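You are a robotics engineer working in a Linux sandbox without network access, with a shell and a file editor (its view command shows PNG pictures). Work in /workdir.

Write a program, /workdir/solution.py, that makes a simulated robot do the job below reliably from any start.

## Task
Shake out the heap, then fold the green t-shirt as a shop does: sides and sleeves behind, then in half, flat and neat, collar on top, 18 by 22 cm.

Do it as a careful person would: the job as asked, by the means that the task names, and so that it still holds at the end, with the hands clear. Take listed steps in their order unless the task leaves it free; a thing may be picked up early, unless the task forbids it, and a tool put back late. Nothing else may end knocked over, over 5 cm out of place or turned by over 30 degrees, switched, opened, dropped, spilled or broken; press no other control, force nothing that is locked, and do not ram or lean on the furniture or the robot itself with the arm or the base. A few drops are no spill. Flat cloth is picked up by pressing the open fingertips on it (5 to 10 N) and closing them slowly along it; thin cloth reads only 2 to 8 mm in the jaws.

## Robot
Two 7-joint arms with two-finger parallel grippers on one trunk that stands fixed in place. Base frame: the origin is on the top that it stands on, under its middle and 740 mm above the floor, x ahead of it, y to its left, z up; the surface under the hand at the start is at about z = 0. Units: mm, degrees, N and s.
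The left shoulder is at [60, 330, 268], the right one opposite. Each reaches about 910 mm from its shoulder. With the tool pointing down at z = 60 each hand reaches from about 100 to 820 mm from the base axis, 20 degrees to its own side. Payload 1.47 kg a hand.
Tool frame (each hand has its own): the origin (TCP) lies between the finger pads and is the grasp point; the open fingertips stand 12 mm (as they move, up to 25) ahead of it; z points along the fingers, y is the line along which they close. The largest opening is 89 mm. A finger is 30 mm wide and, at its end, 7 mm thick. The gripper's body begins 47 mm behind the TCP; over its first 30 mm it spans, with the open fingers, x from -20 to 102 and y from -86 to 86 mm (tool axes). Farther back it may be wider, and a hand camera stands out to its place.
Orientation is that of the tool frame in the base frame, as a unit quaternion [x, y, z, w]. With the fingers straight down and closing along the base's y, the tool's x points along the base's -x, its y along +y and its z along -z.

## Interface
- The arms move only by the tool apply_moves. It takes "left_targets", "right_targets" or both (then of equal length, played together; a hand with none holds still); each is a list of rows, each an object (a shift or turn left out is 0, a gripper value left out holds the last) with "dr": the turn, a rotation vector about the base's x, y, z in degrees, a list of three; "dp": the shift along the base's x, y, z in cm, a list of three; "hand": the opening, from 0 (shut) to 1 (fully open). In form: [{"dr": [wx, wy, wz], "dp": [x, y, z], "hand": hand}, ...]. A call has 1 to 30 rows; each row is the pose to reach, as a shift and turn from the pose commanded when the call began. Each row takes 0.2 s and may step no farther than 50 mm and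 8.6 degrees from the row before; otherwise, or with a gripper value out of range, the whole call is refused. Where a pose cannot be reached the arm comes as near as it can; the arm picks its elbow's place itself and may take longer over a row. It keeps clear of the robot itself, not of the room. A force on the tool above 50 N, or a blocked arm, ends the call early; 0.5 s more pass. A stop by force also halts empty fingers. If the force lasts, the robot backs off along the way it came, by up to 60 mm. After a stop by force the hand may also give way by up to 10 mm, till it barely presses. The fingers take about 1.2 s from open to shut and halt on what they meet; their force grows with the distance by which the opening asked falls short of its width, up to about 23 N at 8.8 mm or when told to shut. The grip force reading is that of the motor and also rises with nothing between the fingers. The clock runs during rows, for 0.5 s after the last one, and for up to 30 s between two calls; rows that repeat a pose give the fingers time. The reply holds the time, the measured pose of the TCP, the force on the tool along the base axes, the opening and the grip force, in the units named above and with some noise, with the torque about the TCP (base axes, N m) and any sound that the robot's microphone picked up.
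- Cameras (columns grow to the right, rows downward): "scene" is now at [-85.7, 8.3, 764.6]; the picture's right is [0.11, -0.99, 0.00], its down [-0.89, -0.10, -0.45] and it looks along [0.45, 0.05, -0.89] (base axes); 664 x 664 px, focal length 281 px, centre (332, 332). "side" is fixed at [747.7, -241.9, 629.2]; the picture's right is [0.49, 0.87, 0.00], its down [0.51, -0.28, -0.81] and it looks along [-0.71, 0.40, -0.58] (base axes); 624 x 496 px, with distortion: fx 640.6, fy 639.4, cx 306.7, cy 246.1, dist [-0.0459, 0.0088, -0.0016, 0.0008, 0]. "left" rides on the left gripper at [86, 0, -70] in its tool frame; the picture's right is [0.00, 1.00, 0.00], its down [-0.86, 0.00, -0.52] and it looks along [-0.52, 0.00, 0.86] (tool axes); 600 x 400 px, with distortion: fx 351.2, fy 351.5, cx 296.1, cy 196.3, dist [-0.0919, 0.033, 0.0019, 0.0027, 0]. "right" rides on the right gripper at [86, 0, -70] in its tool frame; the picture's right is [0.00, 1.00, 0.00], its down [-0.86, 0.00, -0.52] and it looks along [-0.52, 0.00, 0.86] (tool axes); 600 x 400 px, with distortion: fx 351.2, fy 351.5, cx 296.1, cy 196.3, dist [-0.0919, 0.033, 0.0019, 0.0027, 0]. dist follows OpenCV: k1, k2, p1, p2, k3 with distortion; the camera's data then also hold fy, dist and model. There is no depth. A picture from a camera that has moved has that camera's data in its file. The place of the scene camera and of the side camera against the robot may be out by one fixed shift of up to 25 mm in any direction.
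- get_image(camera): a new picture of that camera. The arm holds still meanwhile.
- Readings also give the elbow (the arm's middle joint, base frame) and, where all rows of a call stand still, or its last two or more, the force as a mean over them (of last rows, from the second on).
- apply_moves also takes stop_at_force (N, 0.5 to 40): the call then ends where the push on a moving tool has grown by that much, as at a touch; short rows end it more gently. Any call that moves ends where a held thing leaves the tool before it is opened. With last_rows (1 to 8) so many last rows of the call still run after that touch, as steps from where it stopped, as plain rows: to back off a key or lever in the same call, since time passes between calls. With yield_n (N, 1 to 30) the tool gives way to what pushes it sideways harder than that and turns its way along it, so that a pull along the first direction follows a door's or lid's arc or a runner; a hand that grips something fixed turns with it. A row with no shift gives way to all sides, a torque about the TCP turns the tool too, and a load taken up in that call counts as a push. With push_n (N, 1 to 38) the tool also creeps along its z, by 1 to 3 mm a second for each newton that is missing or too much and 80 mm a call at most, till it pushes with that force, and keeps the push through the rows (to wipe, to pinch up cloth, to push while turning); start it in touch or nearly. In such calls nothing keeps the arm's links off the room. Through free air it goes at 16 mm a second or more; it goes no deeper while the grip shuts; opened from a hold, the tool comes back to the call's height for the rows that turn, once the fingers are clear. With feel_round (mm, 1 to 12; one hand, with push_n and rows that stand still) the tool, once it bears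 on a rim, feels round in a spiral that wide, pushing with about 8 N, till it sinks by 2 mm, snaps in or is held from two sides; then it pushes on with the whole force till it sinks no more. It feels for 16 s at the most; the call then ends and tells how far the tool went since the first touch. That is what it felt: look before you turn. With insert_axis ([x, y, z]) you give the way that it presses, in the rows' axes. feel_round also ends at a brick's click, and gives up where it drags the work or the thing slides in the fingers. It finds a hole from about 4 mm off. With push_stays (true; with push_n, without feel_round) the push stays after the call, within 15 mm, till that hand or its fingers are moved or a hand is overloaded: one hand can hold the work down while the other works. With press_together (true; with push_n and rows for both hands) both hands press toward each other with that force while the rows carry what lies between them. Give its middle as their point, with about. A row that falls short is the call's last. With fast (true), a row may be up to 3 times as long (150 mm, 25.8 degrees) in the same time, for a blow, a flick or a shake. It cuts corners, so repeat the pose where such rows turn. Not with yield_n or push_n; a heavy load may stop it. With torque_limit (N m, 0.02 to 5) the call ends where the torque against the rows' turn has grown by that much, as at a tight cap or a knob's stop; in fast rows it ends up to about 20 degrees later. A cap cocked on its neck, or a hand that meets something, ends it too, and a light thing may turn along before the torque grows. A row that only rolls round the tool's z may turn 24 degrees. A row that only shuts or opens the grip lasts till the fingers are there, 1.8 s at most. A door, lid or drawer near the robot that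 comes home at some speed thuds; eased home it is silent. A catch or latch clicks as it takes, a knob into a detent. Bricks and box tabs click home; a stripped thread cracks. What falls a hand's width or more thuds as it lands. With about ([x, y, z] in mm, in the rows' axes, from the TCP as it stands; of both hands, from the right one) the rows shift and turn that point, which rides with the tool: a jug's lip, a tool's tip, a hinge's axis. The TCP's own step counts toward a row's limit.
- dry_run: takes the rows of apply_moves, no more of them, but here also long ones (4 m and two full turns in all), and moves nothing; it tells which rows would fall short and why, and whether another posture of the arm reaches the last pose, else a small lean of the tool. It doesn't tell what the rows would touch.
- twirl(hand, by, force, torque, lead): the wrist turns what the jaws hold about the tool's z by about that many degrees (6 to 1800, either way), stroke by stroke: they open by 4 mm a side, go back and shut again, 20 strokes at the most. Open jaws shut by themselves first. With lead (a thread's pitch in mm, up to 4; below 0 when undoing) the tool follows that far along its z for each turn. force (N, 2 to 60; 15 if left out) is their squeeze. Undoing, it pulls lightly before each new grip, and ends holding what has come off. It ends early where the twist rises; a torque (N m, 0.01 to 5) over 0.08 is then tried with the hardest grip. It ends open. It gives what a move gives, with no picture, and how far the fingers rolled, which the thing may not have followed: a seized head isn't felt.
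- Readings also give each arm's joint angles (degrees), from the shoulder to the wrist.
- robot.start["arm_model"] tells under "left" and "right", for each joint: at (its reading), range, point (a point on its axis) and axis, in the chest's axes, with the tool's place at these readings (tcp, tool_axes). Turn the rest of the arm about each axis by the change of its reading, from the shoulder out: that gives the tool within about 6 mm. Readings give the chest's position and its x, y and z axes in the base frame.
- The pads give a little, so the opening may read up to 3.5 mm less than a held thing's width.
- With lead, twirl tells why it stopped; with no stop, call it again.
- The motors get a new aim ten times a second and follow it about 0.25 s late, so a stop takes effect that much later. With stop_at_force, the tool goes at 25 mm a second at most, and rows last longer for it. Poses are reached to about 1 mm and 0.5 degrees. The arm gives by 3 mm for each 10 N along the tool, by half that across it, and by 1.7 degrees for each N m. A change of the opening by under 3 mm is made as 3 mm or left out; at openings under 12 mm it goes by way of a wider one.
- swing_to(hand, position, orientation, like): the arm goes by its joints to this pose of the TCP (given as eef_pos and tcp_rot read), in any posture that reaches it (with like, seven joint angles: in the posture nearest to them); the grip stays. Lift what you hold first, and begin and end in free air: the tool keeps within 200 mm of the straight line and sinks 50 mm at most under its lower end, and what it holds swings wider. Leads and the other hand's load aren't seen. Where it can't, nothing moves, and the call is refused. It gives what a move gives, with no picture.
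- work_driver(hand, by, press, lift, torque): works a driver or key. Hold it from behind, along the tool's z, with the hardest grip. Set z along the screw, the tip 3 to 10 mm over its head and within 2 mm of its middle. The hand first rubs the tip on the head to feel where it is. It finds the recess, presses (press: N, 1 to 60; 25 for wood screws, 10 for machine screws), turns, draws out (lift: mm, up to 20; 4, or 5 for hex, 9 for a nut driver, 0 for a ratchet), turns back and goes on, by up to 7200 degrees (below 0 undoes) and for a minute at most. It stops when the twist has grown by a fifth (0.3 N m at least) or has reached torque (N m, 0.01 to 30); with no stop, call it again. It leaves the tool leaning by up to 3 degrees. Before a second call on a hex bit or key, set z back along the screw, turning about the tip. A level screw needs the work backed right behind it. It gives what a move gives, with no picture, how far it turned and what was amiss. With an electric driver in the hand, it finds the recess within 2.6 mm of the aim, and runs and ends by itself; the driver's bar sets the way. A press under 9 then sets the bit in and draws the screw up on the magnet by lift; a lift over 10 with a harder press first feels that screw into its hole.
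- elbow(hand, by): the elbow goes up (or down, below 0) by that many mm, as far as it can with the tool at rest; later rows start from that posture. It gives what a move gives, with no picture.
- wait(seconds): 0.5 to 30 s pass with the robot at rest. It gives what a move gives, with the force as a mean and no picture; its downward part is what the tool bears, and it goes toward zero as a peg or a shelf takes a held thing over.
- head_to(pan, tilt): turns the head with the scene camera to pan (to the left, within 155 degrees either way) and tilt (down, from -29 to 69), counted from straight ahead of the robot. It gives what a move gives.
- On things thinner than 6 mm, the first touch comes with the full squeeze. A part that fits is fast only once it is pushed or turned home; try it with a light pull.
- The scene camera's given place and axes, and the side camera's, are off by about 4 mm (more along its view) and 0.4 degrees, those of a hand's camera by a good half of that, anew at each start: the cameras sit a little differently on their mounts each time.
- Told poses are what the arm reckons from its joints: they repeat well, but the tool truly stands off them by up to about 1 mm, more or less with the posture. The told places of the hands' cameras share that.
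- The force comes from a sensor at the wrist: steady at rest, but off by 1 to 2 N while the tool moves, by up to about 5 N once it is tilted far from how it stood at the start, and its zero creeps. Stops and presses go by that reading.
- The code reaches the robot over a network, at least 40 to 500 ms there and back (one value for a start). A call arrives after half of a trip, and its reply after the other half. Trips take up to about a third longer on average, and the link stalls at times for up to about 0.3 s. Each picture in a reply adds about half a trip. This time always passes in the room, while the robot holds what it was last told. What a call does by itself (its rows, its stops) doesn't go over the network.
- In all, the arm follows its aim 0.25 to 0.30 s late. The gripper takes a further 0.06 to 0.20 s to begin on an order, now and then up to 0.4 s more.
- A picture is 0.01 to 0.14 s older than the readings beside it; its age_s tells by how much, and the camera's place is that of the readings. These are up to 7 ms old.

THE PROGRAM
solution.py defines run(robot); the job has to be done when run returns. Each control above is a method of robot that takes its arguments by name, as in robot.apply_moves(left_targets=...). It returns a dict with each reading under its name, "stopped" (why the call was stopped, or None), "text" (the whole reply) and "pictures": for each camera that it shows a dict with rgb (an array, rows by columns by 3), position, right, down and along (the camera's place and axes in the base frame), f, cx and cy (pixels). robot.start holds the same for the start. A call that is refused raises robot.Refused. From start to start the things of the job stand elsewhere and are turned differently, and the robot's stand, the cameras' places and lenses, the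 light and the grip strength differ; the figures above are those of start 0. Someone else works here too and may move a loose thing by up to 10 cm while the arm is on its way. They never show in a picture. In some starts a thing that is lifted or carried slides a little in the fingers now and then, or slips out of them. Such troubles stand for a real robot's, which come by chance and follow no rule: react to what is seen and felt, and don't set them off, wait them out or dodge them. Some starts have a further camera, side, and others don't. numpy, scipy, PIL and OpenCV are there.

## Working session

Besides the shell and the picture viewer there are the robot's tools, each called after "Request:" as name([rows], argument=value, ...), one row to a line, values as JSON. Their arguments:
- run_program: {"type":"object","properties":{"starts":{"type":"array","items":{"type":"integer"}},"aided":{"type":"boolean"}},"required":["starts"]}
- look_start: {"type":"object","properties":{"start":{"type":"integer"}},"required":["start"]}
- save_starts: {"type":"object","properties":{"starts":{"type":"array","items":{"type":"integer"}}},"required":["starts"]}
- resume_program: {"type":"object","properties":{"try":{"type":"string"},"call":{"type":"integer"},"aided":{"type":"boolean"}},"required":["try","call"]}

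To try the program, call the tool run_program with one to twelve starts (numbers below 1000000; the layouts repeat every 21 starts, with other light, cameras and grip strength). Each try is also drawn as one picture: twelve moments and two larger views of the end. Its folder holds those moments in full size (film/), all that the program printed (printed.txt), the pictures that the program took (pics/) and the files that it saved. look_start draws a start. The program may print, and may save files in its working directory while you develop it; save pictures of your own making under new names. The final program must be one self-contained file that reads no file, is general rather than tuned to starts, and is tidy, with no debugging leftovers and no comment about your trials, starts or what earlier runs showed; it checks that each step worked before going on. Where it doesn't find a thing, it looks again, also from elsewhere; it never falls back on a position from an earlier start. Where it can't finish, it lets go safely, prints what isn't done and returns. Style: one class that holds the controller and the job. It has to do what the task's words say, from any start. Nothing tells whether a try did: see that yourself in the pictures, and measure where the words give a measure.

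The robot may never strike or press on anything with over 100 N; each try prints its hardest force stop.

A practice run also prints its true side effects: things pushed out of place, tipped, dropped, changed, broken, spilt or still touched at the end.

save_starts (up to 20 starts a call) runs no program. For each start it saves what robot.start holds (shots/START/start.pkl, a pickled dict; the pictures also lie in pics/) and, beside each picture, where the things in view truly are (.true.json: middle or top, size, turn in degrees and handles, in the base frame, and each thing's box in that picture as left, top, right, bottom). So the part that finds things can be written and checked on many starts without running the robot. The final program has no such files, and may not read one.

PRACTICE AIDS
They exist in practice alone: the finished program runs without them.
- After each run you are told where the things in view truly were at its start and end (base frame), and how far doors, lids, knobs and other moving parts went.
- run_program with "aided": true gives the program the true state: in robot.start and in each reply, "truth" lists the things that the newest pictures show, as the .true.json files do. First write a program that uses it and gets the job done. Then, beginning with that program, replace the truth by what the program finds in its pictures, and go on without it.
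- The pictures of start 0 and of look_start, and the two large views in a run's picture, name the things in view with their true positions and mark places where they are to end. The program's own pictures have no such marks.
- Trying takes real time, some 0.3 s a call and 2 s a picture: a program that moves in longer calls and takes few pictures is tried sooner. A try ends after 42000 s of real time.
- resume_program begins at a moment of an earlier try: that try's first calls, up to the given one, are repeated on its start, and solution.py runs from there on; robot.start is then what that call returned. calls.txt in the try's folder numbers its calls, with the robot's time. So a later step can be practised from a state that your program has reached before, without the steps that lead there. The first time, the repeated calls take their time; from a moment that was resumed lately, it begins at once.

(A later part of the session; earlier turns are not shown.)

View /workdir/v/a.png

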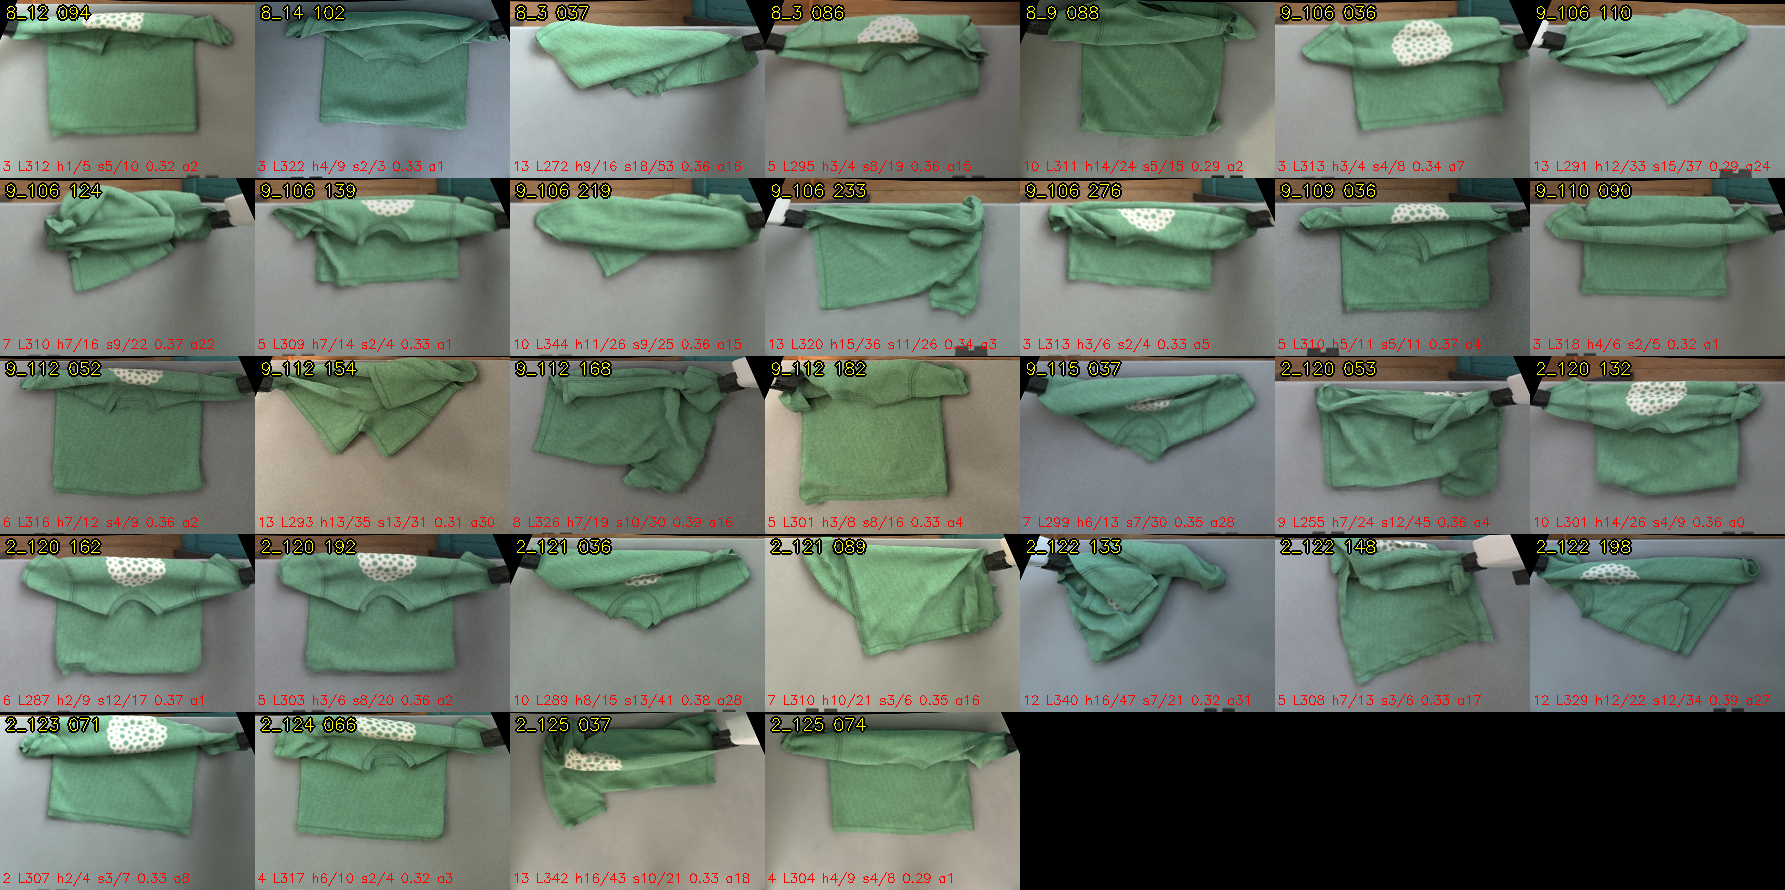

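```bash
cd /workdir; ls; wc -l main.py dev.py; sed -n 1,420p main.py
```

```text
__pycache__
cl.py
close.py
core.py
dev.py
exp2.py
exp3.py
exp_base.py
fakebot.py
kin.py
lg.py
main.py
main_008.py
main_009.py
mc1.txt
mc2.txt
opt.py
pics
pin.py
runs
seq.py
shots
show.py
solution.py
solution_009.py
stages.py
stages2.py
start0
t_cal.py
t_chk.py
t_col.py
t_dbg.py
t_e.py
t_fake.py
t_fake2.py
t_fold.py
t_hem.py
t_hem2.py
t_lay.py
t_leaf.py
t_lean.py
t_mc.py
t_out.py
t_plan.py
t_plan2.py
t_pol.py
t_pr.py
t_room.py
t_sl.py
t_vis.py
unf.py
util.py
v
  878 main.py
   85 dev.py
  963 total
"""Shakes out a heaped t-shirt, lays it on its front and folds it as a shop does.

A hand's pose is [x, y, z, yaw, lean_x, lean_y, gap]: the place of the shut fingertips (mm), the way the hand
camera stands out (degrees from the base's x; the fingers close across it), how far the wrist leans toward x and y
(degrees) and the opening (mm). A step maps hands to poses. The shirt's own axes are across (from its middle line)
and up (from its hem).
"""
import cv2
import numpy as np
from scipy import ndimage, optimize, stats
from scipy.spatial.transform import Rotation

HANDS = ("left", "right")
SIDE = {"left": 1.0, "right": -1.0}
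OTHER = {"left": "right", "right": "left"}
TIP = 24.5
FULL_GAP = 89.0
BITE, SPARE = 20.0, 6.0
CELL = 2.0
WIDTH, LENGTH = 180.0, 220.0
HALF_OUTLINE = np.array([(0, 0), (158, 0), (160, 250), (197, 243), (243, 332), (140, 386), (55, 424), (0, 415)], float)
HALF_BODY = HALF_OUTLINE[1, 0]
SHIRT_LENGTH = HALF_OUTLINE[:, 1].max()
MAST = np.array([(0, 0, 40, 58), (20, 0, 90, 45), (-80, 0, 780, 60)]
                + [(-15 - 65 * f, 0, 100 + 680 * f, 25) for f in np.linspace(0, 1, 16)], float)


class Trouble(Exception):
    """A step did not work."""


def unit(v):
    return np.asarray(v, float) / max(np.linalg.norm(v), 1e-9)


def heading(v):
    return np.degrees(np.arctan2(v[1], v[0]))


def toward(degrees):
    return np.array([np.cos(np.radians(degrees)), np.sin(np.radians(degrees))])


def pose(xy, z, yaw=0.0, lean=(0.0, 0.0), gap=0.0):
    return np.array([xy[0], xy[1], z, yaw, lean[0], lean[1], gap], float)


def changed(old, **parts):
    new = old.copy()
    for name, value in parts.items():
        new[{"x": 0, "y": 1, "xy": slice(0, 2), "z": 2, "yaw": 3, "lean": slice(4, 6), "gap": 6}[name]] = value
    return new


def tool_frame(p):
    turn = Rotation.from_rotvec([-p[5], p[4], 0.0], degrees=True) * Rotation.from_euler("zx", [-p[3], 180.0], degrees=True)
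    return p[:3] - TIP * turn.as_matrix()[:, 2], turn


def disc(radius):
    return cv2.getStructuringElement(cv2.MORPH_ELLIPSE, (2 * radius + 1, 2 * radius + 1))


def trace(corners, spacing):
    """Evenly spaced points round a polygon."""
    ring = np.vstack([corners, corners[:1]])
    way = np.r_[0.0, np.cumsum(np.linalg.norm(np.diff(ring, axis=0), axis=1))]
    at = np.arange(0.0, way[-1], spacing)
    return np.c_[np.interp(at, way, ring[:, 0]), np.interp(at, way, ring[:, 1])]


class ShirtFolder:
    def __init__(self, robot):
        self.robot = robot
        self.state = robot.start
        chest = np.array(self.state["chest position"], float)
        self.arm = {}
        for hand in HANDS:
            m = self.state["arm_model"][hand]
            self.arm[hand] = dict(at=np.array(m["at"]), range=np.array(m["range"]), points=np.array(m["point"]) + chest,
                                  axes=np.array([unit(a) for a in m["axis"]]), tcp=np.array(m["tcp"]) + chest,
                                  frame=np.array(m["tool_axes"]).T)
        self.aim = {hand: self.measured(hand) for hand in HANDS}
        self.X, self.Y = np.meshgrid(np.arange(-100.0, 620.0, CELL), np.arange(-480.0, 480.0, CELL), indexing="ij")
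        self.table_end = None
        self.cloth = self.print = self.seen = None
        self.cast = {}
        self.tried = []

    # ------------------------------------------------------------ readings

    def joints(self, hand):
        return np.array(self.state[hand + "_joint angles"], float)

    def force(self, hand):
        return np.array(self.state[hand + "_contact_force"], float)

    def holds(self, hand, thickness=0.9):
        return self.aim[hand][6] == 0.0 and self.state[hand + "_gripper_width"] > thickness

    def measured(self, hand):
        tcp = np.array(self.state[hand + "_eef_pos"], float)
        turn = Rotation.from_quat(self.state[hand + "_tcp_rot"])
        along = turn.as_matrix()[:, 2]
        lean = -unit(along[:2]) * np.degrees(np.arctan2(np.linalg.norm(along[:2]), -along[2]))
        yaw = heading((Rotation.from_rotvec([lean[1], -lean[0], 0.0], degrees=True) * turn).as_matrix()[:, 0])
        rough = heading(tcp - self.arm[hand]["points"][0]) + SIDE[hand] * self.joints(hand)[6]
        yaw += 360.0 * np.round((rough - yaw) / 360.0)
        return np.r_[tcp + TIP * along, yaw, lean, self.state[hand + "_gripper_width"]]

    # ------------------------------------------------------------ arm model

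    def forward(self, hand, q):
        """Tool place, tool axes, joint points and joint axes for each posture in q."""
        arm, n = self.arm[hand], len(q)
        turns = Rotation.from_rotvec((np.radians(q - arm["at"])[:, :, None] * arm["axes"]).reshape(-1, 3))
        turns = turns.as_matrix().reshape(n, 7, 3, 3)
        R, t = np.tile(np.eye(3), (n, 1, 1)), np.zeros((n, 3))
        points, axes = np.empty((n, 7, 3)), np.empty((n, 7, 3))
        for k, (point, axis) in enumerate(zip(arm["points"], arm["axes"])):
            points[:, k], axes[:, k] = R @ point + t, R @ axis
            R = R @ turns[:, k]
            t = points[:, k] - R @ point
        return R @ arm["tcp"] + t, R @ arm["frame"], points, axes

    def solve(self, hand, q, goal, swivel=None):
        """Least joint motion from each posture in q to the goal, and the miss; swivel also moves the elbow."""
        place, turn = tool_frame(goal)
        limits = self.arm[hand]["range"]
        for k in range(9):
            tcp, R, points, axes = self.forward(hand, q)
            miss = np.c_[(place - tcp) / 1000.0, Rotation.from_matrix(turn.as_matrix() @ R.transpose(0, 2, 1)).as_rotvec()]
            if k == 8 or (k and np.abs(miss).max() < 1e-3):
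                return q, np.linalg.norm(miss, axis=1) * 1000.0
            Jt = np.concatenate([np.cross(axes, tcp[:, None] - points) / 1000.0, axes], axis=2)
            J = Jt.transpose(0, 2, 1)
            step = np.degrees((Jt @ np.linalg.solve(J @ Jt + 1e-5 * np.eye(6), miss[:, :, None]))[:, :, 0])
            step *= np.minimum(1.0, 15.0 / (np.abs(step).max(axis=1, keepdims=True) + 1e-9))
            if k == 0 and swivel is not None:
                free = np.linalg.svd(J)[2][:, -1]
                moved = (np.cross(axes[:, :3], points[:, 3:4] - points[:, :3]) * free[:, :3, None]).sum(axis=1)
                outward = np.cross(points[:, 4] - points[:, 1], points[:, 3] - points[:, 1])
                step += free * (np.sign((moved * outward).sum(axis=1)) * swivel)[:, None]
            q = np.clip(q + step, limits[:, 0], limits[:, 1])

    def room(self, hand, q):
        """How far the elbow keeps inside its own space over the table, and the joints inside their ranges."""
        _, _, points, axes = self.forward(hand, q)
        elbow, axis = points[:, 3], axes[:, 3]
        bulk = 105.0 * np.abs(axis) + 48.0 * np.sqrt(np.maximum(1.0 - axis ** 2, 0.0))
        aside, limits = SIDE[hand] * elbow[:, 1], self.arm[hand]["range"]
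        return np.minimum.reduce([465.0 - aside - bulk[:, 1], elbow[:, 0] - bulk[:, 0] + 185.0, 0.25 * (aside - 140.0),
                                  80.0 * (0.55 - np.abs(axis[:, 2])), 5.0 * np.minimum(q - limits[:, 0], limits[:, 1] - q).min(axis=1)])

    def body(self, hand, q):
        """Balls (x, y, z, radius) that cover the arm in each posture; the first six are its column."""
        tcp, R, p, a = self.forward(hand, q)
        x, y, z = R.transpose(2, 0, 1)
        forearm = a[:, 4] * np.sign((a[:, 4] * (p[:, 4] - p[:, 3])).sum(axis=1))[:, None]
        links = [(p[:, 1] * [1, 1, 0], p[:, 1], 58), (p[:, 1], p[:, 3], 52), (p[:, 3] - 55 * a[:, 3], p[:, 3] + 55 * a[:, 3], 50),
                 (p[:, 4] - 340 * forearm, p[:, 4], 46), (p[:, 4], tcp - 247 * z, 48), (tcp - 247 * z, tcp - 85 * z, 42),
                 (tcp - 70 * z, tcp - 70 * z + 82 * x, 25), (tcp - 45 * z - 48 * y, tcp - 45 * z + 48 * y, 22),
                 (tcp - 45 * z, tcp + 5 * z, 22)]
        return np.stack([np.c_[start + (end - start) * f, np.full(len(q), radius)]
                         for start, end, radius in links for f in np.linspace(0, 1, 6)], axis=1)

    @staticmethod
    def clearance(first, second):
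        a, b = first[..., :3], second[..., :3]
        square = (a * a).sum(axis=-1)[..., :, None] + (b * b).sum(axis=-1)[..., None, :] - 2.0 * a @ b.swapaxes(-1, -2)
        return (np.sqrt(np.maximum(square, 0.0)) - first[..., :, None, 3] - second[..., None, :, 3]).min(axis=(-1, -2))

    def follow(self, hand, q, poses):
        """Leads each posture in q through the poses; gives its balls and its margin at every one."""
        track, misses = [q], [np.zeros(len(q))]
        for last, goal in zip(poses[:-1], poses[1:]):
            q, miss = (q, misses[-1]) if (last == goal)[:6].all() else self.solve(hand, q, goal)
            track.append(q)
            misses.append(miss)
        q = np.vstack(track)
        balls = self.body(hand, q)
        moving = balls[:, 6:]
        margin = np.minimum.reduce([
            40.0 - 3.0 * np.concatenate(misses), self.room(hand, q) + 15.0, self.clearance(moving, MAST) - 3.0,
            self.clearance(balls[:, 30:], balls[0, :6]) - 3.0,
            (np.minimum(625.0 - moving[..., 0], 485.0 - np.abs(moving[..., 1])) - moving[..., 3]).min(axis=1)])
        return balls.reshape(len(track), -1, *balls.shape[1:]), margin.reshape(len(track), -1)

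    def rows(self, steps, speed, turn):
        """For each hand its poses from now on, at most speed mm and turn degrees apart."""
        rows = {hand: [self.aim[hand]] for hand in HANDS}
        for step in steps:
            change = {hand: p - rows[hand][-1] for hand, p in step.items()}
            n = max(int(np.ceil(max((np.linalg.norm(d[:3]) + 0.45 * np.linalg.norm(d[4:6])) / speed,
                                    np.linalg.norm(d[3:6]) / turn, 1e-6))) for d in change.values())
            for hand, poses in rows.items():
                poses += [step[hand] - change[hand] * (n - k) / n if hand in step else poses[-1] for k in range(1, n + 1)]
        return rows

    def shortfall(self, steps):
        """By how much the steps would take an arm too near the other, the mast or the bounds of its space."""
        rows = self.rows(steps, 35.0, 15.0)
        (left, left_margin), (right, right_margin) = (self.follow(hand, self.joints(hand)[None], rows[hand]) for hand in HANDS)
        margins = np.hstack([left_margin, right_margin, self.clearance(left, right) - 8.0])
        return (np.minimum(0.0, margins[0] - 3.0) - margins.min(axis=0)).max()

    # ------------------------------------------------------------ motion

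    def call(self, name, **arguments):
        try:
            self.state = getattr(self.robot, name)(**arguments)
        except self.robot.Refused as refusal:
            raise Trouble("a move was refused: %s" % refusal)
        return self.state

    def swing(self, hand, goal, q):
        place, turn = tool_frame(goal)
        stopped = self.call("swing_to", hand=hand, position=place.tolist(), orientation=turn.as_quat().tolist(), like=q.tolist())["stopped"]
        self.aim[hand] = np.r_[(self.measured(hand) if stopped else goal)[:6], self.aim[hand][6]]
        if stopped:
            raise Trouble(stopped)

    def prepare(self, steps):
        """Swivels the elbows first if the coming steps would leave them too little room."""
        rows = self.rows(steps, 35.0, 15.0)
        now = {hand: self.follow(hand, self.joints(hand)[None], rows[hand]) for hand in HANDS}
        for hand in sorted(HANDS, key=lambda h: now[h][1].min()):
            other = now[OTHER[hand]][0]
            if min(now[hand][1].min(), self.clearance(now[hand][0], other).min() - 2.0) >= 16.0:
                continue
            chain, fits = [np.tile(self.joints(hand), (2, 1))], [np.ones(2, bool)]
            for _ in range(12):
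                pair, miss = self.solve(hand, chain[-1], self.aim[hand], swivel=np.array([7.0, -7.0]))
                chain.append(pair)
                fits.append(fits[-1] & (miss < 3.0))
            options = np.vstack(chain)
            balls, margin = self.follow(hand, options, rows[hand])
            margin = np.minimum(margin, self.clearance(balls, other) - 8.0)
            fits = np.concatenate(fits) & (np.minimum.accumulate(margin[0].reshape(-1, 2)).ravel() >= min(margin[0, 0] - 3.0, 0.0))
            margin = np.where(fits, margin.min(axis=0), -np.inf)
            best = np.argmax(np.minimum(margin, 40.0) - 0.08 * np.abs(options - options[0]).max(axis=1))
            if margin[best] > max(margin[0] + 5.0, -40.0):
                stride = 8 if self.aim[hand][2] < 80.0 or self.holds(hand) else 14
                for q in options[best:1:-stride][::-1]:
                    self.swing(hand, self.aim[hand], q)
                now[hand] = self.follow(hand, self.joints(hand)[None], rows[hand])

    def move(self, steps, speed=45.0, rest=0, **options):
        """Plays the steps at speed mm a row, with rest still rows at the end."""
        if self.shortfall(steps) > 0.0:
            self.prepare(steps)
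            if self.shortfall(steps) > 0.0:
                raise Trouble("the arms have too little room for a move")
        fast = speed > 49.0
        rows = self.rows(steps, speed, 18.0 if fast else 8.0)
        rows = {hand: poses[1:] + poses[-1:] * rest for hand, poses in rows.items() if any(hand in step for step in steps)}
        if fast:
            options["fast"] = True
        while len(next(iter(rows.values()))):
            count = min([30] + [k for hand in rows for k, p in enumerate(rows[hand]) if np.abs(p - self.aim[hand])[3:6].sum() > 170.0])
            for hand in rows:
                place0, turn0 = tool_frame(self.aim[hand])
                frames = [(tool_frame(p), p[6]) for p in rows[hand][:count]]
                options[hand + "_targets"] = [{"dp": ((place - place0) / 10.0).tolist(), "hand": float(np.clip(gap / FULL_GAP, 0, 1)),
                                               "dr": (turn * turn0.inv()).as_rotvec(degrees=True).tolist()} for (place, turn), gap in frames]
            stopped = self.call("apply_moves", **options)["stopped"]
            for hand in rows:
                self.aim[hand], rows[hand] = rows[hand][:count][-1].copy(), rows[hand][count:]
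            if stopped:
                for hand in HANDS:
                    self.aim[hand][:6] = self.measured(hand)[:6]
                if "stop_at_force" in options and "left the tool" not in stopped:
                    return
                raise Trouble(stopped)

    def eased(self, hand, p):
        """The pose, leaning away from the arm's own column as far as the elbow needs."""
        out = p[:2] - self.arm[hand]["points"][0, :2]
        need = np.interp(p[2], (0, 40, 100, 200, 300, 400, 480), (228, 255, 300, 340, 345, 310, 250))
        way = unit(unit(out) + (1.0, 0.0))
        lean = p[4:6].copy()
        while np.linalg.norm(out + 4.5 * lean) < need and np.linalg.norm(lean) < 38.0:
            lean += 0.5 * way
        return changed(p, lean=lean)

    def route(self, steps, start=None):
        """The steps cut into short ones, each leaning as the elbows need."""
        last, route = dict(start or self.aim), []
        for step in steps:
            n = max(int(np.ceil(max(np.linalg.norm((p - last[hand])[:3]) / 80.0, 1e-6))) for hand, p in step.items())
            route += [{hand: self.eased(hand, p + (last[hand] - p) * (n - k) / n) for hand, p in step.items()} for k in range(1, n + 1)]
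            last.update(step)
        return route

    def travel(self, steps, speed=95.0, then=(), rest=0):
        route = self.route(steps)
        self.prepare(route + list(then))
        self.move(route, speed, rest)

    @staticmethod
    def look_pose(hand):
        return pose((430.0, 170.0 * SIDE[hand]), 430.0)

    def get_ready(self):
        """Swings both arms over the table with their elbows tucked in."""
        for hand in sorted(HANDS, key=lambda h: SIDE[h] * self.aim[h][1]):
            q, _ = self.solve(hand, np.array([[0.0, -10.0, 20.0, 90.0, 3.0, 100.0, 20.0]]), self.look_pose(hand))
            self.swing(hand, self.look_pose(hand), q[0])

    def withdraw(self, hands):
        """Takes empty hands up to where they look down on the table, together or else one after the other."""
        ways = {}
        for hand in hands:
            p, home = self.aim[hand], self.look_pose(hand)
            if np.abs(p - home)[:6].max() > 1.0 or p[6]:
                ways[hand] = changed(p + 0.3 * (home - p), x=max(p[0], 0.6 * p[0] + 0.4 * home[0]), z=max(p[2], 170.0), gap=p[6]), home
        if ways:
            orders = [[{hand: way[k] for hand, way in ways.items()} for k in (0, 1)]]
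            orders += [[{hand: p} for hand in order for p in ways[hand]] for order in (list(ways), list(ways)[::-1])]
            self.travel(min(orders, key=lambda steps: max(self.shortfall(self.route(steps)), 0.0)))

    # ------------------------------------------------------------ gripping

    def grip_pose(self, hand, edge, inward, bite, like=None):
        """A pose on the table whose fingers take this bite of the cloth's edge, with a yaw near like."""
        like = -40.0 * SIDE[hand] if like is None else like
        yaw = like + (heading(inward) - like) % 180.0 - 90.0
        xy = edge + (bite - SPARE) / 2.0 * inward
        out, tilt = xy - self.arm[hand]["points"][0, :2], toward(yaw)
        lean = np.clip((236.0 - np.linalg.norm(out)) / (4.5 * max(abs(tilt @ unit(out)), 0.1)), 0.0, 20.0)
        return pose(xy, 0.0, yaw, lean * tilt * np.sign(tilt @ out), bite + SPARE)

    def pinch(self, grips, edges=(), then=(), hover=40.0, high=None, tries=3):
        """Presses the open fingertips on the cloth and closes them along it; gives the poses in which they took it.

        Each hand in edges first looks where the edge lies that it faces from outside along the given way.
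        A hand that gets less than two layers takes a wider bite.
        """
        taken = {hand: changed(p, z=p[2] + 1.2 + 0.26 * abs(p[4:6] @ toward(p[3]))) for hand, p in grips.items()}
        high = high or {hand: changed(p, z=hover + 110.0, x=max(p[0], 0.5 * p[0] + 170.0)) for hand, p in grips.items()}
        self.travel([high, {hand: changed(p, z=hover) for hand, p in grips.items()}], then=[taken] + list(then))
        self.prepare([taken] + list(then))
        down = dict(taken)
        for attempt in range(tries):
            if attempt:
                for hand, p in down.items():
                    p[:2] += 4.0 * edges[hand] if hand in edges else 0.0
                    p[6] += 8.0
                opened = {hand: changed(self.aim[hand], gap=p[6]) for hand, p in down.items()}
                self.move([opened, opened, {hand: changed(p, z=hover) for hand, p in down.items()}])
            for hand in [hand for hand in down if hand in edges]:
                down[hand][:2] += self.edge_error(hand, down[hand], edges[hand]) * edges[hand]
            free = {hand: self.force(hand)[2] for hand in down}
            self.move([{hand: changed(p, z=18.0) for hand, p in down.items()}, down], speed=22.0, rest=1)
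            pressed = {hand: changed(p, z=p[2] - np.clip(0.35 * (7.5 - self.force(hand)[2] + free[hand]), -10.0, 3.0)) for hand, p in down.items()}
            self.close(pressed)
            down = {hand: p for hand, p in down.items() if not self.holds(hand, 1.5)}
            if not down:
                break
        self.confirm(grips)
        return taken

    def close(self, pressed):
        self.move([{hand: changed(p, gap=p[6] * share) for hand, p in pressed.items()} for share in self.CLOSE])

    def confirm(self, hands):
        for hand in hands:
            if not self.holds(hand):
                raise Trouble("the %s hand holds no cloth" % hand)

    def release(self, away, gap=40.0):
        """Opens the hands, strokes each along its shift, which lays the held edge flat, and lifts it."""
        opened = {hand: changed(self.aim[hand], gap=gap) for hand in away}
        steps = [opened, opened]
        for share, rise in ((0.8, 0.0), (1.0, 40.0)):
            steps.append({hand: self.eased(hand, changed(p, xy=p[:2] + share * np.array(away[hand]), z=p[2] + rise)) for hand, p in opened.items()})
        self.move(steps, speed=30.0)

    def put_down(self):
        """Lays whatever is held on the table and takes both hands away."""
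        holding = [hand for hand in HANDS if self.holds(hand)]
        try:
            if any(self.aim[hand][2] > 130.0 for hand in holding):
                for hand in set(HANDS) - set(holding):
                    self.release({hand: (0.0, 0.0)})
                    self.withdraw([hand])
                    self.step_aside(hand)
                middle = np.mean([self.aim[hand][:2] for hand in holding], axis=0)
                over = {hand: changed(self.aim[hand], xy=(300.0, 0.0) + self.aim[hand][:2] - middle, lean=(0, 0)) for hand in holding}
                self.travel([over, {hand: changed(p, z=60.0) for hand, p in over.items()}], speed=60.0)
            self.release(dict.fromkeys(HANDS, (0.0, 0.0)))
            self.withdraw(HANDS)
        except Trouble:
            rise = {hand: np.clip(150.0 - self.aim[hand][2], 0.0, 120.0) for hand in HANDS}
            self.call("apply_moves", **{hand + "_targets": [{"dp": [0.0, 0.0, k * rise[hand] / 30.0], "hand": 0.5} for k in (0, 0, 1, 2, 3)]
                                        for hand in HANDS})
            self.aim = {hand: self.measured(hand) for hand in HANDS}
            self.get_ready()

    # ------------------------------------------------------------ vision

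    def picture(self, camera):
        return dict(self.robot.get_image(camera=camera)["pictures"][camera], name=camera)

    @staticmethod
    def project(picture, points):
        d = points - np.asarray(picture["position"])
        depth = d @ np.asarray(picture["along"])
        ahead = depth > 1.0
        depth = np.where(ahead, depth, 1.0)
        x, y = d @ np.asarray(picture["right"]) / depth, d @ np.asarray(picture["down"]) / depth
        if picture.get("dist") is not None:
            k1, k2, p1, p2, k3 = picture["dist"]
            r2 = x * x + y * y
            ahead &= r2 < 2.5
            s = 1 + r2 * (k1 + r2 * (k2 + r2 * k3))
            x, y = x * s + 2 * p1 * x * y + p2 * (r2 + 2 * x * x), y * s + p1 * (r2 + 2 * y * y) + 2 * p2 * x * y
        u, v = picture["f"] * x + picture["cx"], picture.get("fy", picture["f"]) * y + picture["cy"]
        return np.where(ahead, u, -9.0).astype(np.float32), np.where(ahead, v, -9.0).astype(np.float32)
```

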